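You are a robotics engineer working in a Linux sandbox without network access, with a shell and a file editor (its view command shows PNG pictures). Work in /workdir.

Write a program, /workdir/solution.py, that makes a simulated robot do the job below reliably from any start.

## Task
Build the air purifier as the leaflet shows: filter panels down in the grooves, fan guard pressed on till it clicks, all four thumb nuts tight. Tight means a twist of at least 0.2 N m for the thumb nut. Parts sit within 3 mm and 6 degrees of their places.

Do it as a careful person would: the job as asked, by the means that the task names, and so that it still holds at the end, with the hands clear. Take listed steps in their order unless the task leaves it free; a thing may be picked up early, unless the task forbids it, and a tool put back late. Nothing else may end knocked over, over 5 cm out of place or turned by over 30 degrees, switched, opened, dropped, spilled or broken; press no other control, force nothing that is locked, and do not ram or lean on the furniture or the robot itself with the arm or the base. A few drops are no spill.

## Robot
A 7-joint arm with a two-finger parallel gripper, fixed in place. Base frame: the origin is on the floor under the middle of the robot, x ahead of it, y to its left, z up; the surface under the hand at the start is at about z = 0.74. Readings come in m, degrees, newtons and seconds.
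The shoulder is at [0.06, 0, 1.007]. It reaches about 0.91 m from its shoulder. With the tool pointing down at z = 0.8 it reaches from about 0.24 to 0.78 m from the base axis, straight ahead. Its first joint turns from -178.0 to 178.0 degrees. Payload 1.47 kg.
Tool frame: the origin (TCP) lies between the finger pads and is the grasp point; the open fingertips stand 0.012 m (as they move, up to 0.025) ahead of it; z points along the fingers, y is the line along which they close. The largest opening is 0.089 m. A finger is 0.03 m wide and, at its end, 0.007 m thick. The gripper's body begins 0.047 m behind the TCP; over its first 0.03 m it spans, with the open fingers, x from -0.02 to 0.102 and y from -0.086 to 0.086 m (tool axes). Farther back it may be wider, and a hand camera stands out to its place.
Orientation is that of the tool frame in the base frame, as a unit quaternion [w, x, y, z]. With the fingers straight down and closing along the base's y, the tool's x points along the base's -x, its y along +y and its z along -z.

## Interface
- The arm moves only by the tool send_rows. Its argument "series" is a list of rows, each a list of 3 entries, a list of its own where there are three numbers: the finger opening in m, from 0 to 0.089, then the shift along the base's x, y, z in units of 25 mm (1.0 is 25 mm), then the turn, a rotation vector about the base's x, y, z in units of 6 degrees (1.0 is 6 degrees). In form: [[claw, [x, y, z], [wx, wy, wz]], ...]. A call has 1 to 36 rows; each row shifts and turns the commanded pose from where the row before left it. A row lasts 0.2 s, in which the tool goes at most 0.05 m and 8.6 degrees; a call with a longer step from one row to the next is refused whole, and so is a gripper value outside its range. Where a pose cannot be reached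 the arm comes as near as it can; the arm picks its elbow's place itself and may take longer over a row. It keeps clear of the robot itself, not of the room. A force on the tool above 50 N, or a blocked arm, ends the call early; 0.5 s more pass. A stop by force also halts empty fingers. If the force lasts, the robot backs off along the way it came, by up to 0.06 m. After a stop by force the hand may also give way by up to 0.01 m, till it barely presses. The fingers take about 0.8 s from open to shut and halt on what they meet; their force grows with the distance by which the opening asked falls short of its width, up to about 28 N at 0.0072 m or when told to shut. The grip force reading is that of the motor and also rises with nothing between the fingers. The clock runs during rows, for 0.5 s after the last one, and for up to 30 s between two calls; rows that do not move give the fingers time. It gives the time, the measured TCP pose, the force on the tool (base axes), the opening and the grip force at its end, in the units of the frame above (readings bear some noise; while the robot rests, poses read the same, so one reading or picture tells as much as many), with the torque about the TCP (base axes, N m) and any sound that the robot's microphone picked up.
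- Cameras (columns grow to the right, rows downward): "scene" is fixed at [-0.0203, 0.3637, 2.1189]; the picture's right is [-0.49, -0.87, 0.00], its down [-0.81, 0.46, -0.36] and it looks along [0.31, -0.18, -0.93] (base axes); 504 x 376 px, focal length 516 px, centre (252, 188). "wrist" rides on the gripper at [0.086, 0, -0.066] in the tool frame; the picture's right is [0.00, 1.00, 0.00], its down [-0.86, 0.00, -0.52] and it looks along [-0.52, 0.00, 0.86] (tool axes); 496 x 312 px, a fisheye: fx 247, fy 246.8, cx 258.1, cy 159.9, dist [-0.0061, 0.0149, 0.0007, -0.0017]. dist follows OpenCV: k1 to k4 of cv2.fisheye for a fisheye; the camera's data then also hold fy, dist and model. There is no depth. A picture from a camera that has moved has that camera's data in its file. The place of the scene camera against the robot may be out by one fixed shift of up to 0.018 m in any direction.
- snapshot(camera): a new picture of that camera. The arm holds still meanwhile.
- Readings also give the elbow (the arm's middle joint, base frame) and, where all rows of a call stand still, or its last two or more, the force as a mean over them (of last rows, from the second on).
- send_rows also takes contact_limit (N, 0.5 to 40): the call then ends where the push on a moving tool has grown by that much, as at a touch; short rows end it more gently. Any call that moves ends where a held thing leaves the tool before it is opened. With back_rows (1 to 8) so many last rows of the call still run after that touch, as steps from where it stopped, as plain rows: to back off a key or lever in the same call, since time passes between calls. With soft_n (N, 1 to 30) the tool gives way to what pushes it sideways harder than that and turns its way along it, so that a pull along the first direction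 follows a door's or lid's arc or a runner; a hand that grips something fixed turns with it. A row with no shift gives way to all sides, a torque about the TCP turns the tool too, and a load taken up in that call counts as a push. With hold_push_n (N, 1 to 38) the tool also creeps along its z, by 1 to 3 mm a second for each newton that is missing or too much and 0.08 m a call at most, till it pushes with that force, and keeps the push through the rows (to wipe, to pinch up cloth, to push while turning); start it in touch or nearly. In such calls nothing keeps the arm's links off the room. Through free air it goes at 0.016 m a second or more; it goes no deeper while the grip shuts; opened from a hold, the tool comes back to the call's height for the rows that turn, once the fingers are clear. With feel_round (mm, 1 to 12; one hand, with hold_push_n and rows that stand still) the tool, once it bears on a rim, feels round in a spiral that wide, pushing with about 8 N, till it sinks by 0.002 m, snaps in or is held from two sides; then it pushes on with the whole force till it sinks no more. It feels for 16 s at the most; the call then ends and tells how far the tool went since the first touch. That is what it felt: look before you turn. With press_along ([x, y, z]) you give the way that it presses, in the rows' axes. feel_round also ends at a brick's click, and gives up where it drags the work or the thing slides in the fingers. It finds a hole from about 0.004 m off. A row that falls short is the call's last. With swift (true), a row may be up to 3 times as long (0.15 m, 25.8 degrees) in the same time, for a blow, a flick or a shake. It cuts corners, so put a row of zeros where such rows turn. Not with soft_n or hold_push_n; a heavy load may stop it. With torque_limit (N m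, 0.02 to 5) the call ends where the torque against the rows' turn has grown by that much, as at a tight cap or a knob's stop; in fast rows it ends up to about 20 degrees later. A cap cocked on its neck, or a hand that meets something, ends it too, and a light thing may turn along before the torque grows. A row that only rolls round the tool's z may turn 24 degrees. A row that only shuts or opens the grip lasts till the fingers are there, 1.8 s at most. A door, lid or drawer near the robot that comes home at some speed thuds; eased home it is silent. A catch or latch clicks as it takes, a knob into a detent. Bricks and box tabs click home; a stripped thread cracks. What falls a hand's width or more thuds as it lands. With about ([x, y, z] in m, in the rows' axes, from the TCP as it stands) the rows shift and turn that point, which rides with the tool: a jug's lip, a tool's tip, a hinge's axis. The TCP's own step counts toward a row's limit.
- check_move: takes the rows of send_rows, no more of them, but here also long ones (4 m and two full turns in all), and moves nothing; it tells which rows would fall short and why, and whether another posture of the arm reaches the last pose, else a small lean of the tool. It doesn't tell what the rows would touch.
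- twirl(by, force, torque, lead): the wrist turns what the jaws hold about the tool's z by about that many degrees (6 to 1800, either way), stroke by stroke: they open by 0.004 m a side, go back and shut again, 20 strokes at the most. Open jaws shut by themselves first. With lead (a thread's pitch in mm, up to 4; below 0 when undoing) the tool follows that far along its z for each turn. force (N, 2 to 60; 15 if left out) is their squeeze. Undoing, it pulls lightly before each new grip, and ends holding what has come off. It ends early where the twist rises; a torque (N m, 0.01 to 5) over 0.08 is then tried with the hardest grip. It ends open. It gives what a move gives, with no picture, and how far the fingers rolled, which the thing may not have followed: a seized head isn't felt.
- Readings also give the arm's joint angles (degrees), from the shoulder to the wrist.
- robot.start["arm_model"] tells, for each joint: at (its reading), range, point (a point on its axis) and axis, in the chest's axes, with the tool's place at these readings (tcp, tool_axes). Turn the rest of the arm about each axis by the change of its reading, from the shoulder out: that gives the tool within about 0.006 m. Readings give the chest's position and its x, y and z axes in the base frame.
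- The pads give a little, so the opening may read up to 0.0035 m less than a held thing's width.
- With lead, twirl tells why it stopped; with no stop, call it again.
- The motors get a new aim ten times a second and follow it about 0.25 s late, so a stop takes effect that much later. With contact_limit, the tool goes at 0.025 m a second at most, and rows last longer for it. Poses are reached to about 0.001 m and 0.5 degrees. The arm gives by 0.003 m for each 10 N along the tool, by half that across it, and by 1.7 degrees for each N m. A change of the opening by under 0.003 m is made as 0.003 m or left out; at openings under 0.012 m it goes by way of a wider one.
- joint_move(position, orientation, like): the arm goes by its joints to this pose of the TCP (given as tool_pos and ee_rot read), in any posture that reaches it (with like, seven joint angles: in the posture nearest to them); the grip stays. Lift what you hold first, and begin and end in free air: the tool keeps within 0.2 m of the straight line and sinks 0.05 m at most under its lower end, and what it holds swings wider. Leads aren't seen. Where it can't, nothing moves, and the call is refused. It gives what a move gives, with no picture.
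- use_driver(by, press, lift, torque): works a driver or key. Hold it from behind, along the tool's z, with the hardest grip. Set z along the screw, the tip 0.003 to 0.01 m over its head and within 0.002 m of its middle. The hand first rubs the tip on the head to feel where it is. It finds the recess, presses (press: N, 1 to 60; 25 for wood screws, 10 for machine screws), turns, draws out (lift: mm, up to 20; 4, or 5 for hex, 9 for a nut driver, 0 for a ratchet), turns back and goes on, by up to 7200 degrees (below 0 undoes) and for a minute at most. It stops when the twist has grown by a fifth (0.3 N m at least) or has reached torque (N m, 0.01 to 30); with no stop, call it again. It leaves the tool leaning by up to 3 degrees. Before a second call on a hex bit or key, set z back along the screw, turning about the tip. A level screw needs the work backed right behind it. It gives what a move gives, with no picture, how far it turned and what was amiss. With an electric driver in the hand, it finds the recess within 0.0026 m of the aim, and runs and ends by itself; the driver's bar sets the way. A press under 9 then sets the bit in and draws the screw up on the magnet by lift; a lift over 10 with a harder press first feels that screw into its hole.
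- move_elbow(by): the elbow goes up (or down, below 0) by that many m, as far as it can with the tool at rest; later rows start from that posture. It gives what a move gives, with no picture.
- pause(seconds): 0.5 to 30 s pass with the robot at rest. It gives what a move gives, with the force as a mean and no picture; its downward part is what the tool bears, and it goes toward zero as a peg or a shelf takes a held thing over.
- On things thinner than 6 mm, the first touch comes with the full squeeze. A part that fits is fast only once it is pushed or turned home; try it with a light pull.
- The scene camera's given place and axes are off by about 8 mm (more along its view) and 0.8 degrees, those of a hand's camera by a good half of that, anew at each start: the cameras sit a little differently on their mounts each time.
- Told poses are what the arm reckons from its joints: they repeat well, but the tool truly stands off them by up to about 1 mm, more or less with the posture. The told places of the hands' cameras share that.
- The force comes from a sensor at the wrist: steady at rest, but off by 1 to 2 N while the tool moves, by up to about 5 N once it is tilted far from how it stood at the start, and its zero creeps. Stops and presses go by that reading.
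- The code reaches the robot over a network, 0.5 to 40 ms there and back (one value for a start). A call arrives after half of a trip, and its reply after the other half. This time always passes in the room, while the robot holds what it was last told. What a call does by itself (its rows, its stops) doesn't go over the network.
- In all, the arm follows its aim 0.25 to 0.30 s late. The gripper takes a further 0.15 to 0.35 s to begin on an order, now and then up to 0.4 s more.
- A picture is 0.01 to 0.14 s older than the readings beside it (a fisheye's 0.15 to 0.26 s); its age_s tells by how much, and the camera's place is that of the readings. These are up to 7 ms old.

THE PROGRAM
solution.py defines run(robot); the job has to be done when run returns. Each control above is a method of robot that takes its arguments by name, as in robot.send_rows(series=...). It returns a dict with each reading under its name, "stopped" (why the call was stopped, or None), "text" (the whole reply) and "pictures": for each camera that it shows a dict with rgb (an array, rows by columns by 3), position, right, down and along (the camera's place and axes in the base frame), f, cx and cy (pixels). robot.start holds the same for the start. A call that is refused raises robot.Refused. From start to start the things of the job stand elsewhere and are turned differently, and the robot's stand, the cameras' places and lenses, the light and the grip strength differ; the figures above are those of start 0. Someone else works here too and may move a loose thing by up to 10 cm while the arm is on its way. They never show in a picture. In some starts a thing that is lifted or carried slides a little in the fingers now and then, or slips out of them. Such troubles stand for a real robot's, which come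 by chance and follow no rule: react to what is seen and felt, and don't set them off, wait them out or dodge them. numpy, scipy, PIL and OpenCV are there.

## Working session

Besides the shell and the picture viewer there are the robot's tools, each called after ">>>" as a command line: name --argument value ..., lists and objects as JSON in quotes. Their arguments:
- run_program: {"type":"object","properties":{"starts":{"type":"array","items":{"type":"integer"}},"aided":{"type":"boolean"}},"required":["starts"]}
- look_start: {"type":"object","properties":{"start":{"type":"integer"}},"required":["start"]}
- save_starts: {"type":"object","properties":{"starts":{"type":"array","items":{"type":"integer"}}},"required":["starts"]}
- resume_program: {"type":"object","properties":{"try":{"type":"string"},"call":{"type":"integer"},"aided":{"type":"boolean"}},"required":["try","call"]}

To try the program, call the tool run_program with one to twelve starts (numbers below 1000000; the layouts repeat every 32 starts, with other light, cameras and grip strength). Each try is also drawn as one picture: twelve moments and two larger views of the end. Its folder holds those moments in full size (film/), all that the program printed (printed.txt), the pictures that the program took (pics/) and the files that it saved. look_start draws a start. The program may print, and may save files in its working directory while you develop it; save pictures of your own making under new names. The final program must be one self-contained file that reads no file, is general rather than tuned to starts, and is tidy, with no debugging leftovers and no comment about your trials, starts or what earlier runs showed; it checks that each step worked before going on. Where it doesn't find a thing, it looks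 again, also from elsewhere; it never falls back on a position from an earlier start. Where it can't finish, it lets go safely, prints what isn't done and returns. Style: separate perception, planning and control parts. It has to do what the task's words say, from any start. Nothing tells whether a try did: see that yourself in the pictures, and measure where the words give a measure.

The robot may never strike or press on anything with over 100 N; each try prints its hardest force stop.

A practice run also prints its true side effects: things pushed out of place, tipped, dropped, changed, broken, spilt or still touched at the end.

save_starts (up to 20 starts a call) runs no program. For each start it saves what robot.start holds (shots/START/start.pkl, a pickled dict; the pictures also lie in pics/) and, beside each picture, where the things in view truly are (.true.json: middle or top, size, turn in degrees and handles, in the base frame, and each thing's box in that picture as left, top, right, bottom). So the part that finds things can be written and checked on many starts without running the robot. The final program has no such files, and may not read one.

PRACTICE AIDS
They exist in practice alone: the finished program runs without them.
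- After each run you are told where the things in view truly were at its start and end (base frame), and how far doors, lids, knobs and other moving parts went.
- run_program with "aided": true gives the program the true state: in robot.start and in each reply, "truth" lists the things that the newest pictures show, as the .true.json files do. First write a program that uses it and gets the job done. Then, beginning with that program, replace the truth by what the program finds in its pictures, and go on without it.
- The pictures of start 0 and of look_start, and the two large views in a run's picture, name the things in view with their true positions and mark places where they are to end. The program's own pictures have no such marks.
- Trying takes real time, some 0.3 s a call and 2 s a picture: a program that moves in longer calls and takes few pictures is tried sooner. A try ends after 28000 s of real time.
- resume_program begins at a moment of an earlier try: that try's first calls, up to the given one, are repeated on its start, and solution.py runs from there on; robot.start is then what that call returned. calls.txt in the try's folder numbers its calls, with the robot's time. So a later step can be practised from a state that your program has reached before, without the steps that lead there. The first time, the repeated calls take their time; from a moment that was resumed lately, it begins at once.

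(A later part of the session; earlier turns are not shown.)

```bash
# ======================================================================================

MARGINS = (0.002, 0.005, 0.009, 0.016)
HEADROOM = 0.018          # what the hand and its load keep over everything on their way, besides the margins
HIGHEST = 1.2
REGRASP_COST = 8.0


def box_points(low, high, step):
    """Points on the faces of a box (mm), in m."""
    axes = [np.linspace(a, b, int(np.ceil(abs(b - a) / step)) + 1) for a, b in zip(low, high)]
    points = np.stack(np.meshgrid(*axes, indexing="ij"), -1).reshape(-1, 3)
    return points[(np.isclose(points, low) | np.isclose(points, high)).any(1)] * MM


@lru_cache(maxsize=None)
def hand_points(*openings):
    """Points on the gripper's body, the camera and the fingers at the openings, in the tool's frame."""
    boxes = [((-20, -50, -47), (20, 50, -77), 9), ((-42, -52, -77), (42, 52, -260), 14),
             ((20, -10, -58), (70, 10, -90), 9), ((68, -17, -47), (103, 17, -90), 9)]
    for opening, sign in product(openings, (1, -1)):
        half, tip = opening / 2 / MM, fingertip_reach(opening) / MM
        boxes += [((-15, sign * half, tip), (15, sign * (half + 8), tip - 18), 6),
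                  ((-15, sign * half, tip - 18), (15, sign * (half + 13), tip - 40), 7),
                  ((-18, sign * half, tip - 40), (18, sign * (half + 41), tip - 80), 9)]
    return np.vstack([box_points(*box) for box in boxes])


WRIST_POINTS = 0.06 * unit(box_points((-1, -1, -1), (1, 1, 0), 0.25))


def swept(tool, points):
    """Points of the tool's frame, and points on the wrist, in the base frame."""
    return np.vstack([apply(tool, points), wrist_centre(tool) + WRIST_POINTS])


def solid_corners(part):
    """Sets of points whose hulls hold the part."""
    shape, ways = part.shape, np.array([heading(angle)[:2] for angle in range(0, 361, 20)])
    solids = [list(product(*zip(low, high))) for low, high in zip(shape.low, shape.high)]
    for x, y, inner, outer, *ends in shape.tubes:
        for sector in [ways[k:k + 2] for k in range(len(ways) - 1)] if inner else [ways]:
            solids.append([[*((x, y) + radius * way), z] for way in sector for radius in (inner, outer) for z in ends])
    return [apply(part.pose, points) for points in solids]


class Relief:
    """The heights of what stands on the table, grown by each of the margins."""

    LOW, SIZE, STEP = np.array([-0.5, -1.0]), (1000, 800), 0.002

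    def __init__(self, parts):
        height = np.zeros(self.SIZE, np.float32)
        for points in sorted((s for part in parts for s in solid_corners(part)), key=lambda s: s[:, 2].max()):
            outline = cv2.convexHull(np.round((points[:, :2] - self.LOW) / self.STEP).astype(np.int32))
            cv2.fillConvexPoly(height, outline, float(points[:, 2].max()))
        self.grown = []
        for margin in MARGINS:
            size = 2 * int(round(margin / self.STEP)) + 1
            grown = cv2.dilate(height, cv2.getStructuringElement(cv2.MORPH_ELLIPSE, (size, size)))
            self.grown.append(np.maximum(grown + min(margin, 0.006), TABLE + 0.0015))

    def overlaps(self, points):
        """How far the points would have to rise to keep each of the margins."""
        cells = np.round((points[:, :2] - self.LOW) / self.STEP).astype(int)
        rows, columns = np.clip(cells[:, ::-1], 0, np.array(self.SIZE) - 1).T
        return np.array([(grown[rows, columns] - points[:, 2]).max() for grown in self.grown])

    def room(self, points):
        """How many of the margins the points keep."""
        return int((self.overlaps(points) < 0).sum())


def plan_route(start, end, wrist, points, relief, loaded):
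    """The way between two poses on which the given points of the tool's frame stay well above everything.

    An empty hand goes high; a load is raised no sooner, and kept up no longer, than it has to be.
    """
    def least_height(tool):
        height = TABLE + (0.0 if loaded else 0.125)
        for _ in range(5):
            lacking = relief.overlaps(swept(at_height(tool, height), points))[-1] + HEADROOM
            if lacking > 0:
                height = min(height + 0.005 * np.ceil(lacking / 0.005), HIGHEST)
        return height

    stations = arc(start, end, wrist)
    needs = np.array([least_height(tool) for tool in stations])
    needs[[0, -1]] = np.maximum(needs[[0, -1]], (start[2, 3], end[2, 3]))
    needs = np.minimum(np.maximum.accumulate(needs), np.maximum.accumulate(needs[::-1])[::-1]) if loaded else needs * 0 + needs.max()
    path, height = [start], start[2, 3]
    for here, there, level in zip(stations, stations[1:], np.maximum(needs[:-1], needs[1:])):
        path += lift(here, height, level) + [at_height(there, level)]
        height = level
    return path + lift(end, height, end[2, 3])


class Grasp:
    """A way to hold a part: the tool's pose in the part's frame, and the openings that go with it.

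    A part can be built in only from a firm grasp. From any other it is put down, in the resting pose, and taken anew.
    """

    def __init__(self, hold, width, opening, cost, firm=False, resting=np.eye(4), roll=0.0):
        self.hold, self.width, self.opening, self.cost = hold, width, opening, cost
        self.firm, self.resting = firm, resting
        self.across = hold[:3, :3] @ turn(-EX * np.radians(roll)) @ EY      # the normal of the faces that are held


def pinch(at, yaw, width, lean=0.0, pad=(0.0, 0.0), roll=0.0):
    """The tool with the fingers' lowest corner at the height of a point, and a spot of the pads over it.

    The tool leans about the line along which the fingers close, the camera upward.
    The spot is given by its x in the tool's frame and its distance from the fingertips.
    """
    rotation = turn(EZ * np.radians(yaw)) @ DOWN @ turn(EY * np.radians(lean)) @ turn(EX * np.radians(roll))
    tip = fingertip_reach(width)
    position = np.asarray(at) - rotation @ (pad[0], 0, tip - pad[1])
    position[2] = at[2] - min((rotation @ (x, 0, tip))[2] for x in (-0.015, 0.015))
    return pose(position, rotation)


def nip(yaw, width, lean, past, height):
    """The leaning tool, with the middle of its fingertips so far past the part's axis and so high."""
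    rotation = turn(EZ * np.radians(yaw)) @ DOWN @ turn(EY * np.radians(lean))
    forward = rotation[:, 2]
    return pose(past * unit(forward * (1, 1, 0)) + height * EZ - fingertip_reach(width) * forward, rotation)


def post_grasps():
    for yaw, lean, twist in product(range(0, 360, 90), range(0, 71, 5), (0, -12, 12, -24, 24)):
        at = (0.062 - 0.010 * np.sin(np.radians(lean))) * EZ
        if not twist:
            yield Grasp(pinch(at, yaw, 0.028, lean, (0, 0.014)), 0.028, 0.044, lean / 20, lean <= 30)
        if lean >= 30:
            grasp = Grasp(pinch(at, yaw + twist, 0.028, lean, (0, 0.008)), 0.028, 0.052, lean / 20 + abs(twist) / 8 + 0.6)
            grasp.across = heading(yaw + 90)
            yield grasp
    for yaw, lean, height in product(range(0, 360, 90), (-60, -45, -30, 55, 65), (0.055, 0.072, 0.040)):
        past = 0.010 - 0.015 * np.cos(np.radians(lean))
        yield Grasp(nip(yaw, 0.028, lean, past, height), 0.028, 0.044, 2 + abs(height - 0.055) * 40)


def panel_grasps():
    for yaw, lean, roll, along in product((0, 180), range(-30, 46, 15), (0, -2, 2, -4, 4, -7, 7), (0, -0.015, 0.015)):
        hold = pinch((along, 0, 0.067 - 0.006 * abs(np.sin(np.radians(lean)))), yaw, 0.012, lean, (0, 0.012), roll)
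        yield Grasp(hold, 0.012, 0.028, abs(lean) / 12 + abs(roll) / 1.5 + abs(along) * 80, True, roll=roll)
    for yaw, lean, depth in product((0, 180), (-60, -45, -30, -15, 15, 30, 45, 60), (0.024, 0.014)):
        hold = nip(yaw, 0.012, lean, depth - 0.056, 0.089 - depth)
        yield Grasp(hold, 0.012, 0.028, 3 + abs(lean) / 30 + (0.024 - depth) * 150)


def deck_grasps():
    for angle, side in product(range(0, 360, 15), (90, -90)):
        at = 0.0471 * heading(angle) + 0.012 * EZ
        yield Grasp(pinch(at, angle + side, 0.005), 0.005, 0.020, abs(wrap(angle, 90)) / 60, True)


def round_grasps(width, lowest):
    for yaw, lean in product(range(0, 360, 15), range(0, 61, 5)):
        hold = pinch(lowest * EZ, yaw, width, lean, (-0.012 * min(1, lean / 45), 0.003 * min(1, lean / 15)))
        yield Grasp(hold, width, width + 0.016, lean / 15, lean == 0)


def nut_grasps():
    """Also those that set a nut up from its side, and that lay one that is upside down on its side."""
    yield from round_grasps(0.026, 0.0035)
    for yaw in range(0, 360, 10):
        yield Grasp(nip(yaw, 0.026, 60, 0.003, 0.015), 0.026, 0.042, 4)
        yield Grasp(nip(yaw, 0.026, -30, -0.0025, 0.010), 0.026, 0.042, 4.5)
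        on_side = pose(0.0175 * EZ, turn(-heading(yaw + 90) * np.pi / 2))
        yield Grasp(nip(yaw, 0.026, 155, 0.001, 0.0075), 0.026, 0.042, 4 + REGRASP_COST, resting=on_side)


GRASPS = {kind: sorted(grasps, key=lambda grasp: grasp.cost) for kind, grasps in {
    "post": post_grasps(), "panel": panel_grasps(), "deck": deck_grasps(), "fan": round_grasps(0.032, 0.021),
    "guard": round_grasps(0.030, 0.0405), "nut": nut_grasps()}.items()}


def way_off(tool):
    """The way in which the fingers leave a part: upward, but along their pads."""
    return unit(EZ - tool[2, 1] * tool[:3, 1])


def backed_off(tool, part, clearance):
    """The tool, moved off the part till the fingertips are so far clear of it."""
    way, tips = way_off(tool), apply(tool, [(x, 0, fingertip_reach(0.02)) for x in (-0.015, 0.015)])
    return drawn_in(shifted(tool, way * ((part.corners @ way).max() + clearance - (tips @ way).min())))


def pose_cost(tool, grasp, relief, rise):
    """What speaks against a pose of the tool that is come to from so much higher up."""
    if not (reachable(tool) and reachable(shifted(tool, rise * EZ))):
        return np.inf
    room = relief.room(swept(tool, hand_points(grasp.width, grasp.opening)))
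    stretch = ramp(span(tool), LONGEST - 0.015, LONGEST)
    return (np.inf, 6.0, 2.0, 0.6, 0.0)[room] + (wrist_angle(tool) / 120) ** 4 + stretch + 2 * (1 + tool[2, 2])


def best_placing(kind, hold, grasp, places, relief):
    """The cheapest way to put a held part on one of the places: its cost, the place's number and the turn."""
    options = [(pose_cost(place @ upright(0, 0, 0, yaw) @ hold, grasp, relief, ENTRY[kind] + 0.015), number, yaw)
               for number, place in places.items() for yaw in range(0, 360, SYMMETRY[kind])]
    return min(options, default=(np.inf, None, 0))


def plan_grasp(part, places, relief):
    """The cheapest grasp, with its cost and the part's pose that it goes with."""
    best = np.inf, None, part.pose
    for grasp, twin in product(GRASPS[part.kind], part.twins()):
        if grasp.cost >= best[0]:
            break
        cost = grasp.cost + pose_cost(twin @ grasp.hold, grasp, relief, 0.035)
        if cost < best[0]:
            onward = best_placing(part.kind, grasp.hold, grasp, places, relief)[0] if grasp.firm else np.inf
            best = min(best, (cost + min(onward, REGRASP_COST), grasp, twin), key=lambda option: option[0])
    return best


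def free_spot(part, hold, grasp, spots, relief):
    """A pose on the table, well within reach, to put a held part down in."""
    low, high = part.shape.extent
    around = apply(grasp.resting, box_points(low / MM - (14, 14, 0), high / MM + (14, 14, 0), 12)) * (1, 1, 0) + 0.005 * EZ
    turned = tool_yaw(part.pose @ hold) - tool_yaw(grasp.resting @ hold) - bearing(part.position)
    options = []
    for spot, yaw in product([spot for spot in spots if 0.3 < radius_of(spot) < 0.68], range(-180, 180, 30)):
        frame = upright(*spot, TABLE, turned + bearing(spot) + yaw)
        room = relief.room(apply(frame, around))
        if room:
            cost = pose_cost(frame @ grasp.resting @ hold, grasp, relief, 0.035) + 1.5 * (len(MARGINS) - room)
            cost += 4 * gap(spot, part.position) + abs(yaw) / 150 + 40 * max(radius_of(spot) - 0.6, 0)
            options.append((cost, frame @ grasp.resting))
    cost, place = min(options, key=lambda option: option[0], default=(np.inf, None))
    return place if cost < np.inf else None


def squeezed(part, tool, grasp):
    """The part's pose once the fingers have closed on it, which turns it to their faces and centres it."""
    closing, middle = tool[:3, 1], apply(grasp.hold, (fingertip_reach(grasp.width) - 0.01) * EZ)
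    pivot = apply(part.pose, middle)
    rotation = turn(np.cross(part.pose[:3, :3] @ grasp.across, closing))
    return pose(pivot + closing * ((tool[:3, 3] - pivot) @ closing), rotation) @ pose(-pivot) @ part.pose


def star(radius, points, twists):
    """Strokes that pass close by a centre: their ends (x, y), each with a turn in degrees."""
    step = 180 - 360 / points
    return [np.array([*radius * heading(k * step)[:2], twists[k % len(twists)]]) for k in range(points)]


STROKES = (star(0.0012, 12, (0,)) + star(0.0016, 12, (0.4, 0.4, 0.4, -0.4, -0.4, -0.4))
           + star(0.0024, 16, (0, 0, 0.8, 0.8, 0, 0, -0.8, -0.8)) + star(0.0038, 20, (0,)))
E
python - <<'E'
p='/workdir/src/70_arm.py'; s=open(p).read()
s=s.replace('''        self.opening = OPEN
''','''        self.opening, self.sounds = OPEN, []
''')
s=s.replace('''            self.aim, stopped = aims[-1], self.reading["stopped"]
''','''            self.aim, stopped = aims[-1], self.reading["stopped"]
            self.sounds.append(str(self.reading.get("heard", "")))
''')
s=s.replace('''    def travel(self, path):
        """Follows a path through free air, and puts the elbow back up if it has swung aside."""
        poses = [step for a, b in zip(path, path[1:]) for step in line(a, b, 0.045, 8.3)]
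''','''    def travel(self, path):
        """Follows a path through free air, and puts the elbow back up if it has swung aside."""
        poses = [step for a, b in zip(path, path[1:]) for step in line(a, b, 0.03, 8.3)]
''')
s=s.replace('''    def lower(self, height, limit):
        """Goes straight down to the height, or till the push grows by the limit; tells if it touched."""
        return self.follow(line(self.aim, shifted(self.aim, EZ * (height - self.aim[2, 3])), 0.004), contact_limit=limit)
''','''    def lower(self, way, limit=3.0):
        """Goes straight down by so much, or till the push grows by the limit; tells if it touched."""
        return self.follow(line(self.aim, shifted(self.aim, -way * EZ), 0.002), contact_limit=limit)
''')
s=s.replace('''        self.opening = opening
        self.follow([], rest=2)''','''        if opening != self.opening:
            self.opening = opening
            self.follow([], rest=2)''')
open(p,'w').write(s)
E
cat > src/80_builder.py <<'E'


# ======================================================================================
# Control: looking round, picking, carrying and building in
# ======================================================================================

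NAMES = {"post": "corner posts", "panel": "filter panels", "deck": "fan deck", "fan": "fan unit",
         "guard": "fan guard", "nut": "thumb nuts"}          # in the leaflet's order
LOOKOUTS = ((0.48, 1.08), (0.56, 1.03), (0.38, 1.12))        # radius and height of the hand, for one survey after another
WHOLE_TABLE = (-0.35, -0.85), (1.05, 1.0)
LIGHT_PUSH, HARDEST_PRESS = 3.0, 44.0
STIFFNESS = np.array([6000.0, 6000.0, 2400.0])               # of the arm, in N/m
NUT_PITCH, NUT_TORQUE = 1.0, 0.28


class Mishap(Exception):
    """A step did not work; the place, if there is one, has to be looked over again."""

    def __init__(self, message, place=None):
        super().__init__(message)
        self.place = place


class Load:
    """A part in the hand: the grasp that was planned, and the tool's true pose in the part's frame."""

    def __init__(self, part, grasp, hold):
        self.part, self.grasp, self.hold = part, grasp, hold

    def at(self, tool):
        return self.part.at(tool @ inverse(self.hold))


class Builder:
    def __init__(self, robot):
        self.arm, self.scene, self.load = Arm(robot), Scene(), None
        self.finished, self.surveys = [], 0

    # ---------------------------------------------------------------- moving and looking

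    def relief(self, but=None):
        return Relief(self.scene.without(but) + self.scene.racks)

    def look(self):
        view = self.arm.look()
        if self.load:
            view.carried.append(self.load.at(view.tool))
        return view

    def check_load(self):
        if self.load and self.arm.width < 0.5 * self.load.grasp.width:
            lost, self.load = self.load.at(self.arm.tool), None
            raise Mishap(f"the {lost.kind} has slipped out of the fingers", lost.middle)

    def go(self, target):
        """Takes the hand, with its load, to a pose over the table."""
        points = hand_points(round(self.arm.width, 3))
        if self.load:
            low, high = self.load.part.shape.extent
            points = np.vstack([points, apply(inverse(self.load.hold), box_points(low / MM, high / MM, 12))])
        stopped = self.arm.travel(plan_route(self.arm.aim, drawn_in(target), self.arm.wrist, points, self.relief(), bool(self.load)))
        trace(" go", state(self.arm, stopped))  #dbg
        self.check_load()
        if stopped:
            raise Mishap(f"the arm was stopped on its way: {stopped}", self.arm.tool[:3, 3])

    def look_from(self, angle, radius, height, wrist):
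        self.go(tool_down(at_bearing(angle, radius, height), angle + 180 + wrist))
        if not self.load:
            self.arm.grip(OPEN)
        return self.look()

    def sweep(self, radius, height):
        """Pictures of the whole table, taken on the way to one end of it and then to the other."""
        angle, way, views = bearing(self.arm.aim[:3, 3]), -np.sign(self.arm.wrist) or 1.0, []
        for way in (way, -way):
            for _ in range(10):
                views.append(self.look_from(angle, radius, height, -90 * way))
                self.scene.palette.learn(views[-1])
                ahead = [at_bearing(angle + way * more, out, TABLE) for more in (22, 26, 30) for out in np.arange(0.35, 0.8, 0.04)]
                if not self.scene.palette.table_shows(views[-1], np.array(ahead)) or abs(angle + 18 * way) > 115:
                    break
                angle += 18 * way
        return views

    def look_round(self, place):
        """Pictures of a place from four sides."""
        angle, radius, way = bearing(place), radius_of(place), np.sign(self.arm.wrist) or 1.0
        return [self.look_from(angle + side * np.degrees(back / max(radius, 0.4)), np.clip(radius + out, 0.3, 0.6), 1.03, 90 * side)
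                for side, back, out in ((way, 0.12, -0.06), (way, -0.02, 0.06), (-way, -0.02, 0.06), (-way, 0.12, -0.06))]

    def calibrate(self, base):
        """Finds how the camera truly sits by looking at the base from four sides; no views if it is not the base."""
        way, mount = np.sign(self.arm.wrist) or 1.0, self.arm.mount
        views = [self.look_from(bearing(base.position), radius_of(base.position), 0.985, way * wrist)
                 for wrist in (130, 45, -45, -130)]
        fit = Fit([base], views, (), (20, 14, 8, 5, 3, 2), mount=mount)
        trace("calibration", fit.agreement, six(mount.error), versus(base))  #dbg
        if fit.agreement > 0.7:
            return views
        mount.error = np.eye(4)
        return []

    def survey(self):
        """Looks over the whole table, each time from elsewhere, for the parts that are not known."""
        scene, views = self.scene, self.sweep(*LOOKOUTS[self.surveys % len(LOOKOUTS)])
        self.surveys += 1
        if scene.missing("base"):
            for base in find(Atlas(views, scene.palette, *WHOLE_TABLE), "base", 3, least=0.3):
                close = self.calibrate(base) if scene.missing("base") and 0.25 < radius_of(base.position) < 0.66 else []
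                if close:
                    scene.parts.append(base)
                    scene.places.append(base.position[:2])
                    views += close
        if scene.missing("base"):
            raise Mishap("the base was not found")
        scene.take_in(views, *WHOLE_TABLE)
        trace("found", [(part.kind, versus(part)[9:24]) for part in scene.parts])  #dbg

    def review(self, place):
        """Looks again at what stands round a place."""
        views = self.look_round(place)
        if gap(place, self.scene.base.position) < 0.25:
            self.scene.find_assembly(views)
        self.scene.take_in(views, place - 0.36, place + 0.36)

    def locate_assembly(self, view):
        """Corrects the pose of what is built so far, with more pictures if the one does not fix it."""
        views, over = [view], self.arm.aim
        aside = 0.07 * over[:3, 1] * np.sign((self.scene.base.position - over[:3, 3]) @ over[:3, 1] + 1e-6)
        for side in (1, -1, 0):
            if self.scene.correct_assembly(views, 0.0003):
                return
            if side:
                self.go(shifted(over, side * aside + 0.04 * EZ))
                views.append(self.look())
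        if not self.scene.find_assembly(views + self.look_round(self.scene.base.position)):
            raise Mishap("the base is not where it was", self.scene.base.position)

    def locate_load(self):
        """Takes a picture and corrects how the part sits in the hand; returns the picture."""
        self.check_load()
        view = self.look()
        self.load.hold = inverse(self.scene.fit_held(view)) @ view.tool
        return view

    # ---------------------------------------------------------------- picking and putting down

    def choose(self, kind):
        """The loose part of the kind to take next, and the grasp for it. One that lies on the base comes first."""
        options = []
        for part in self.scene.loose(kind):
            cost, grasp, part.pose = plan_grasp(part, self.scene.free_seats(kind), self.relief(but=part))
            options.append((cost - 100 * (gap(part.middle, self.scene.base.position) < 0.11), grasp, part))
        cost, grasp, part = min(options, key=lambda option: option[0])
        trace(kind, cost, part.position * 1000, "tilt", tilt_of(part.pose), "lean", grasp and np.degrees(lean_of(part.pose @ grasp.hold)))  #dbg
        if grasp is None:
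            raise Mishap(f"no {kind} can be reached", part.position)
        return part, grasp

    def pick(self, part, grasp):
        arm, scene = self.arm, self.scene

        def over(clearance):
            return backed_off(part.pose @ grasp.hold, part, clearance)

        def give_up(reason):
            arm.grip(grasp.opening)
            arm.move(over(0.02), step=0.01)
            raise Mishap(f"the fingers did not {reason} the {part.kind}", part.position)

        arm.grip(grasp.opening)
        self.go(over(0.014))
        if not scene.confirm(part, [self.look()], (10, 6, 3, 2)):
            raise Mishap(f"the {part.kind} is not where it was", part.position)
        arm.move(over(0.006), rest=0)
        stopped = arm.follow(line(arm.aim, part.pose @ grasp.hold, 0.004), rest=1, contact_limit=4)
        trace(" down", state(arm, stopped))  #dbg
        if stopped or scene.confirm(part, [self.look()]) is False:
            give_up("get round")
        arm.grip(0.0)
        trace(" shut", state(arm))  #dbg
        if not -0.004 < arm.width - grasp.width < 0.005:
            give_up("close on")
        scene.parts.remove(part)
        self.load = Load(part, grasp, inverse(squeezed(part, arm.tool, grasp)) @ arm.tool)
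        trace("  hold", diff(self.load.hold, grasp.hold), versus(self.load.at(arm.tool)))  #dbg

    def let_go(self, place):
        """Opens the fingers, draws them off and takes the part as standing at the place."""
        arm, part, grasp = self.arm, self.load.part, self.load.grasp
        self.load, part.pose = None, place
        self.scene.parts.append(part)
        arm.grip(grasp.opening)
        arm.move(backed_off(arm.aim, part, 0.02), step=0.01)
        return part

    def put_down(self):
        """Stands the load on a free spot of the table, well within reach."""
        arm, load = self.arm, self.load
        place = free_spot(load.at(arm.tool), load.hold, load.grasp, self.scene.spots(), self.relief())
        if place is None:
            raise Mishap(f"there is no free spot for the {load.part.kind}")
        self.go(shifted(place @ load.hold, 0.025 * EZ))
        self.locate_load()
        arm.move(shifted(place @ load.hold, 0.012 * EZ))
        stopped = arm.lower(0.022)
        trace(" put down", state(arm, stopped))  #dbg
        self.check_load()
        self.let_go(shifted(place, (TABLE - load.part.at(place).corners[:, 2].min()) * EZ))

    # ---------------------------------------------------------------- building in

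    def insert(self):
        """Carries the load to the best free seat and lowers it in."""
        arm, scene, load, kind = self.arm, self.scene, self.load, self.load.part.kind
        cost, seat, yaw = best_placing(kind, load.hold, load.grasp, scene.free_seats(kind), self.relief())
        if cost == np.inf:
            return self.put_down()

        def place():
            return scene.free_seats(kind)[seat] @ upright(0, 0, RESTS_AT[kind], yaw)

        def over(clearance):
            return shifted(place() @ load.hold, (ENTRY[kind] - RESTS_AT[kind] + clearance) * EZ)

        self.go(over(0.022))
        self.locate_assembly(self.locate_load())
        if gap(arm.aim[:3, 3], over(0)[:3, 3]) > 0.02:
            self.go(over(0.022))
        arm.move(over(0.010))
        self.locate_load()
        arm.move(over(0.004), rest=3)
        if not self.work_in(place()):
            arm.move(shifted(arm.aim, (over(0.02)[2, 3] - arm.aim[2, 3]) * EZ), step=0.004)
            raise Mishap(f"the {kind} did not go in", scene.base.position)
        part = self.let_go(place())
        part.seat = seat
        self.inspect(part)

    def work_in(self, place):
        """Lowers the load onto its place. Where it catches, slides it about under a light push till it sinks."""
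        arm, load = self.arm, self.load
        unloaded, lowest, centre, stroke = arm.force, np.inf, np.zeros(3), 0
        while stroke < len(STROKES):
            if arm.force[2] - unloaded[2] < LIGHT_PUSH / 2:
                stopped = arm.lower(load.at(arm.aim).position[2] - place[2, 3] + 0.004)
                trace(" lowered", state(arm, stopped))  #dbg
            self.check_load()
            aimed = inverse(place) @ load.at(arm.aim).pose
            if arm.tool[2, 3] < lowest - 0.002:
                lowest, centre, stroke = arm.tool[2, 3], np.array([*aimed[:2, 3], yaw_of(aimed)]), 0
            if stroke % 8 == 0:
                self.locate_load()
                height = load.at(arm.tool).corners[::2, 2].max() - place[2, 3]
                trace(" height", height * 1000, "centre", centre * (1000, 1000, 1))  #dbg
                if height < 0.0028 and (load.part.kind != "nut" or self.held_sideways()):
                    return True
            x, y, yaw = centre + STROKES[stroke]
            target = place @ upright(x, y, 0, yaw) @ load.hold
            self.slide(target, unloaded)
            centre[:2] += 0.5 * ((arm.aim[:3, 3] - target[:3, 3]) @ place[:3, :2])
            stroke += 1
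        return False

    def slide(self, target, unloaded):
        """Slides the load to a pose over the target under a light push, and gives way to what blocks it."""
        arm, load = self.arm, self.load
        deeper = (LIGHT_PUSH - arm.force[2] + unloaded[2]) / STIFFNESS[2]
        if abs(deeper) > 0.0004:
            arm.follow([shifted(arm.aim, -np.clip(deeper, -0.002, 0.0015) * EZ)])
        target = shifted(target, (load.at(arm.aim).position[2] - load.at(target).position[2]) * EZ)
        stopped = arm.follow(line(arm.aim, target, 0.0006, 0.3), rest=2, contact_limit=3.5)
        sideways = (arm.force - unloaded) * (1, 1, 0)
        trace("  slide", arm.force - unloaded, state(arm, stopped))  #dbg
        if np.linalg.norm(sideways) > 2.5:
            arm.follow([shifted(arm.aim, sideways / STIFFNESS)], rest=2)

    def held_sideways(self):
        """Whether something holds the load from two sides, as a rod does a nut."""
        arm, middle, pushes = self.arm, self.arm.aim, []
        for side in (1, -1):
            arm.follow(line(arm.aim, shifted(middle, side * 0.0016 * middle[:3, 1]), 0.0006), rest=3)
            pushes.append(arm.force @ middle[:3, 1])
        arm.follow(line(arm.aim, middle, 0.0006), rest=2)
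        trace("  sideways", np.array(pushes), state(arm))  #dbg
        return pushes[1] - pushes[0] > 4.0

    def inspect(self, part):
        """Checks that a part sits in its place, from more sides if one picture does not show so."""
        views = [self.look()]
        self.scene.correct_assembly(views, 0.0005)
        if self.scene.sits(part, views):
            return
        views = self.look_round(part.position)
        self.scene.correct_assembly(views, 0.0005)
        if not self.scene.sits(part, views):
            self.scene.parts.remove(part)
            raise Mishap(f"the {part.kind} does not sit in its place", part.position)

    def come_over(self, part, height):
        """Takes the upright hand to a height over a built-in part, turned as suits the arm, and finds the part anew."""
        arm, grasp = self.arm, GRASPS[part.kind][0]
        if gap(arm.aim[:3, 3], part.position) > 0.005:
            yaw = best_placing(part.kind, grasp.hold, grasp, {0: part.pose}, self.relief(but=part))[2]
            self.go(backed_off(part.pose @ upright(0, 0, 0, yaw) @ grasp.hold, part, 0.02))
            arm.grip(grasp.opening)
            self.scene.correct_assembly([self.look()], 0.0005)
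        return tool_down(part.position + height * EZ, tool_yaw(arm.aim))

    def press(self, guard):
        """Presses on the guard's knob, harder and harder, till it clicks."""
        arm = self.arm
        knob = self.come_over(guard, guard.shape.extent[1][2] + fingertip_reach(0.0))
        arm.grip(0.0)
        arm.move(shifted(knob, 0.008 * EZ), rest=3)
        unloaded = arm.force
        arm.sounds.clear()
        arm.lower(0.012, 4)
        for _ in range(30):
            push = arm.force - unloaded
            trace(" press", state(arm))  #dbg
            if any(arm.sounds) or push[2] > HARDEST_PRESS or (arm.reading["stopped"] and push[2] > 20):
                break
            arm.follow([shifted(arm.aim, push * (1, 1, 0) / STIFFNESS - EZ * (0.003 if push[2] < 30 else 0.0015))], rest=2)
        arm.move(shifted(knob, 0.03 * EZ), step=0.008)
        if not any(arm.sounds):
            raise Mishap("the guard did not click")

    def tighten(self, nut):
        """Screws down a nut that sits on its rod, till the twist has risen to the torque."""
        arm, stopped = self.arm, None
        arm.grip(GRASPS["nut"][0].opening)
        round_it = self.come_over(nut, fingertip_reach(0.026) + 0.0035)
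        arm.move(shifted(round_it, 0.018 * EZ))
        if arm.follow(line(arm.aim, round_it, 0.004), rest=1, contact_limit=4):
            arm.move(shifted(round_it, 0.03 * EZ), step=0.01)
            raise Mishap("the fingers did not get round the nut", nut.position)
        for _ in range(5):
            if not stopped:
                stopped = arm.twirl(by=1440, lead=NUT_PITCH, torque=NUT_TORQUE)
                trace(" twirl", arm.reading["fingers rolled"], arm.reading["strokes"], state(arm), stopped)  #dbg
        arm.grip(GRASPS["nut"][0].opening)
        arm.move(shifted(arm.aim, 0.035 * EZ), step=0.01)
        if "rose to the torque" not in (stopped or ""):
            self.scene.parts.remove(nut)
            raise Mishap(f"the nut did not get tight: {stopped}", nut.position)

    def fasten(self, part):
        """Presses or screws home a part that needs it, and checks that it has gone down."""
        if part.kind in ("guard", "nut"):
            (self.press if part.kind == "guard" else self.tighten)(part)
            part.pose = shifted(part.pose, -RESTS_AT[part.kind] * EZ)
            self.inspect(part)
        self.finished.append(part)

    # ---------------------------------------------------------------- the whole job

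    def done(self, kind):
        return sum(part in self.finished for part in self.scene.all(kind)) == len(SEATS[kind])

    def next_step(self, kind):
        scene = self.scene
        checkpoint(self, kind)  #dbg
        unfastened = [part for part in scene.all(kind) if part.seat is not None and part not in self.finished]
        if unfastened:
            self.fasten(unfastened[0])
        elif not scene.loose(kind):
            self.survey()
            if not scene.loose(kind) and scene.free_seats(kind):
                raise Mishap(f"no {kind} was found")
        else:
            part, grasp = self.choose(kind)
            self.pick(part, grasp)
            (self.insert if grasp.firm else self.put_down)()

    def recover(self, mishap):
        """Frees the hand and looks at what has become of things."""
        trace("MISHAP", mishap)  #dbg
        try:
            if self.load:
                self.put_down()
            if mishap.place is not None and not self.scene.missing("base"):
                self.review(mishap.place)
        except Mishap as further:
            if self.load:
                raise
            self.recover(further)

    def build(self):
        for kind in NAMES:
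            mishaps = 0
            while not self.done(kind):
                try:
                    self.next_step(kind)
                except Mishap as mishap:
                    mishaps += 1
                    if mishaps > 8:
                        raise
                    self.recover(mishap)
        self.go(shifted(self.arm.aim, 0.1 * EZ))
E
cat >> exp/dbg.py <<'E'
_CK=[]
def checkpoint(b,kind):
    a=b.arm; trace('STEP',kind,_CALLS[0])
    _CK.append(dict(call=_CALLS[0],kind=kind,aim=a.aim,opening=a.opening,error=a.mount.error,told=a.mount.told,parts=[(p.kind,p.pose,p.seat,p in b.finished) for p in b.scene.parts],racks=[p.pose for p in b.scene.racks],places=list(b.scene.places),pal=(b.scene.palette.table,list(b.scene.palette.samples))))
    _pickle.dump(_CK,open('ck.pkl','wb'))
E
python - <<'E'
import sys; sys.path.insert(0,'/workdir')
import dev,numpy as np,time
S=dev.load()
print({k:len(v) for k,v in S.GRASPS.items()})
g=[g for g in S.GRASPS['nut'] if g.resting[2,3]>0][0]; t=g.resting@g.hold
print(t.round(3), (S.apply(t,S.hand_points(g.width,g.opening))[:,2].min()))
for k in S.GRASPS:
    print(k,min(S.apply(g.resting@g.hold,S.hand_points(g.width,g.opening))[:,2].min() for g in S.GRASPS[k]))
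E
python build.py exp/dbg.py
```

```text
{'post': 300, 'panel': 284, 'deck': 48, 'fan': 312, 'guard': 312, 'nut': 420}
[[-0.423  0.    -0.906  0.015]
 [ 0.     1.     0.    -0.   ]
 [ 0.906 -0.    -0.423  0.027]
 [ 0.     0.     0.     1.   ]] 0.0029053831944502555
post -0.013314488714538858
panel 0.0117584438456948
deck 0.011623650159157374
fan 0.020999999999999998
guard 0.040499999999999994
nut 0.0020096189432334197
```

```bash
cd /workdir; ls; wc -l src/*; cat build.py; cat g.sh; cat exp/dbg.py
```

```text
build.py
dev.py
dims.py
dims2.py
exp
g.sh
leaf.py
measure.py
mounts.pkl
o.png
pics
runs
shots
solution.py
src
start0
t1.py
t2.py
t3.py
t4.py
t5.py
t6.py
tfind.py
tfind2.py
tmp
tmp.png
tplan.py
   81 src/10_geometry.py
  288 src/20_shapes.py
  147 src/30_vision.py
   80 src/35_fit.py
  191 src/40_find.py
    4 src/42_fallen.py
  149 src/45_scene.py
  100 src/50_reach.py
  256 src/55_grasp.py
  109 src/70_arm.py
  401 src/80_builder.py
    8 src/99_run.py
 1814 total
import sys,glob,re
src=''.join(open(f).read() for f in sorted(glob.glob('/workdir/src/*.py')))
if len(sys.argv)==1: src=''.join(l for l in src.splitlines(True) if not l.rstrip().endswith('#dbg'))
for f in sys.argv[1:]: src+='\n\n'+open(f).read()
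open('/workdir/solution.py','w').write(src.rstrip()+'\n')
#!/bin/bash
# g.sh run pattern
grep -nE "${2:-MISHAP|HEARD|calibration|Error|elbow|cpu}" runs/$1/out.txt | cut -c1-${3:-150}
import pickle as _pickle, time as _time, traceback as _tb
_KIND={'purifier base':'base','corner post':'post','filter panel':'panel','fan deck':'deck','fan unit':'fan','fan guard':'guard','thumb nut':'nut'}
_OUT=[]; _LOG=[]; _TRUTH=[[]]
def trace(*a):
    if _OUT: print(*[(' '.join('%.1f'%v for v in x).join('[]') if isinstance(x,np.ndarray) else '%.2f'%x if isinstance(x,(float,np.floating)) else x) for x in a],file=_OUT[0],flush=True)
def six(m): return np.r_[m[:3,3]*1000,np.degrees(rotvec(m))]
def diff(a,b): return np.r_[(a[:3,3]-b[:3,3])*1000,np.degrees(rotvec(a@inverse(b)))]
def versus(part):
    c=part.middle; T=[t for t in _TRUTH[0] if _KIND.get(t['name'])==part.kind]
    if not T: return ''
    t=min(T,key=lambda t:np.linalg.norm(np.array(t['centre'])-c))
    return 'vs truth %.1f %.1f %.1f yaw %.1f tilt %.1f/%d'%(*((c-np.array(t['centre']))*1000),0 if part.kind in ROUND else wrap(yaw_of(part.pose)-t['yaw'],90),tilt_of(part.pose),t['tilt'])
def state(a,stop=None):
    return '#%d t%d z%.1f off[%.1f %.1f %.1f] F[%.1f %.1f %.1f] w%.1f %s %s'%(_CALLS[0],a.reading['time_s'],(a.tool[2,3]-TABLE)*1000,*diff(a.tool,a.aim)[:3],*a.force,a.width*1000,(stop or '').replace('the force on the tool changed by as much as was asked','touch').split('; the commanded')[0][:110],a.reading.get('heard',''))
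_CALLS=[0]
class _Spy:
    def __init__(s,r): s.r=r; s.start=r.start; s.Refused=r.Refused; _TRUTH[0]=r.start.get('truth',[])
    def __getattr__(s,n):
        def f(**k):
            out=getattr(s.r,n)(**k); _CALLS[0]+=1
            if out.get('truth'): _TRUTH[0]=out['truth']
            if out.get('heard'): trace('HEARD',out['heard'],_CALLS[0])
            return out
        return f
_look=Builder.look
def _logged_look(s):
    v=_look(s); _B[:]=[s]
    _LOG.append(dict(call=_CALLS[0],rgb=v.rgb.astype(np.uint8),told=v.told,width=s.arm.width,truth=_TRUTH[0],parts=[(p.kind,p.pose.copy(),p.seat) for p in s.scene.parts],held=[(p.kind,p.pose.copy()) for p in v.carried[1:]]))
    return v
_B=[]; Builder.look=_logged_look
_run=run
def run(robot):
    _OUT.append(open('out.txt','w')); t0=_time.process_time()
    try: _run(_Spy(robot))
    except Exception: trace(_tb.format_exc()); print('CRASH')
    finally:
        trace('cpu',_time.process_time()-t0)
        if _B:
            m=_B[0].arm.mount; pic={k:v for k,v in robot.start['pictures']['wrist'].items() if k!='rgb'}
            _pickle.dump(dict(log=_LOG,told=m.told,error=m.error,pic=pic),open('log.pkl','wb'))
_CK=[]
def checkpoint(b,kind):
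    a=b.arm; trace('STEP',kind,_CALLS[0])
    _CK.append(dict(call=_CALLS[0],kind=kind,aim=a.aim,opening=a.opening,error=a.mount.error,told=a.mount.told,parts=[(p.kind,p.pose,p.seat,p in b.finished) for p in b.scene.parts],racks=[p.pose for p in b.scene.racks],places=list(b.scene.places),pal=(b.scene.palette.table,list(b.scene.palette.samples))))
    _pickle.dump(_CK,open('ck.pkl','wb'))
```

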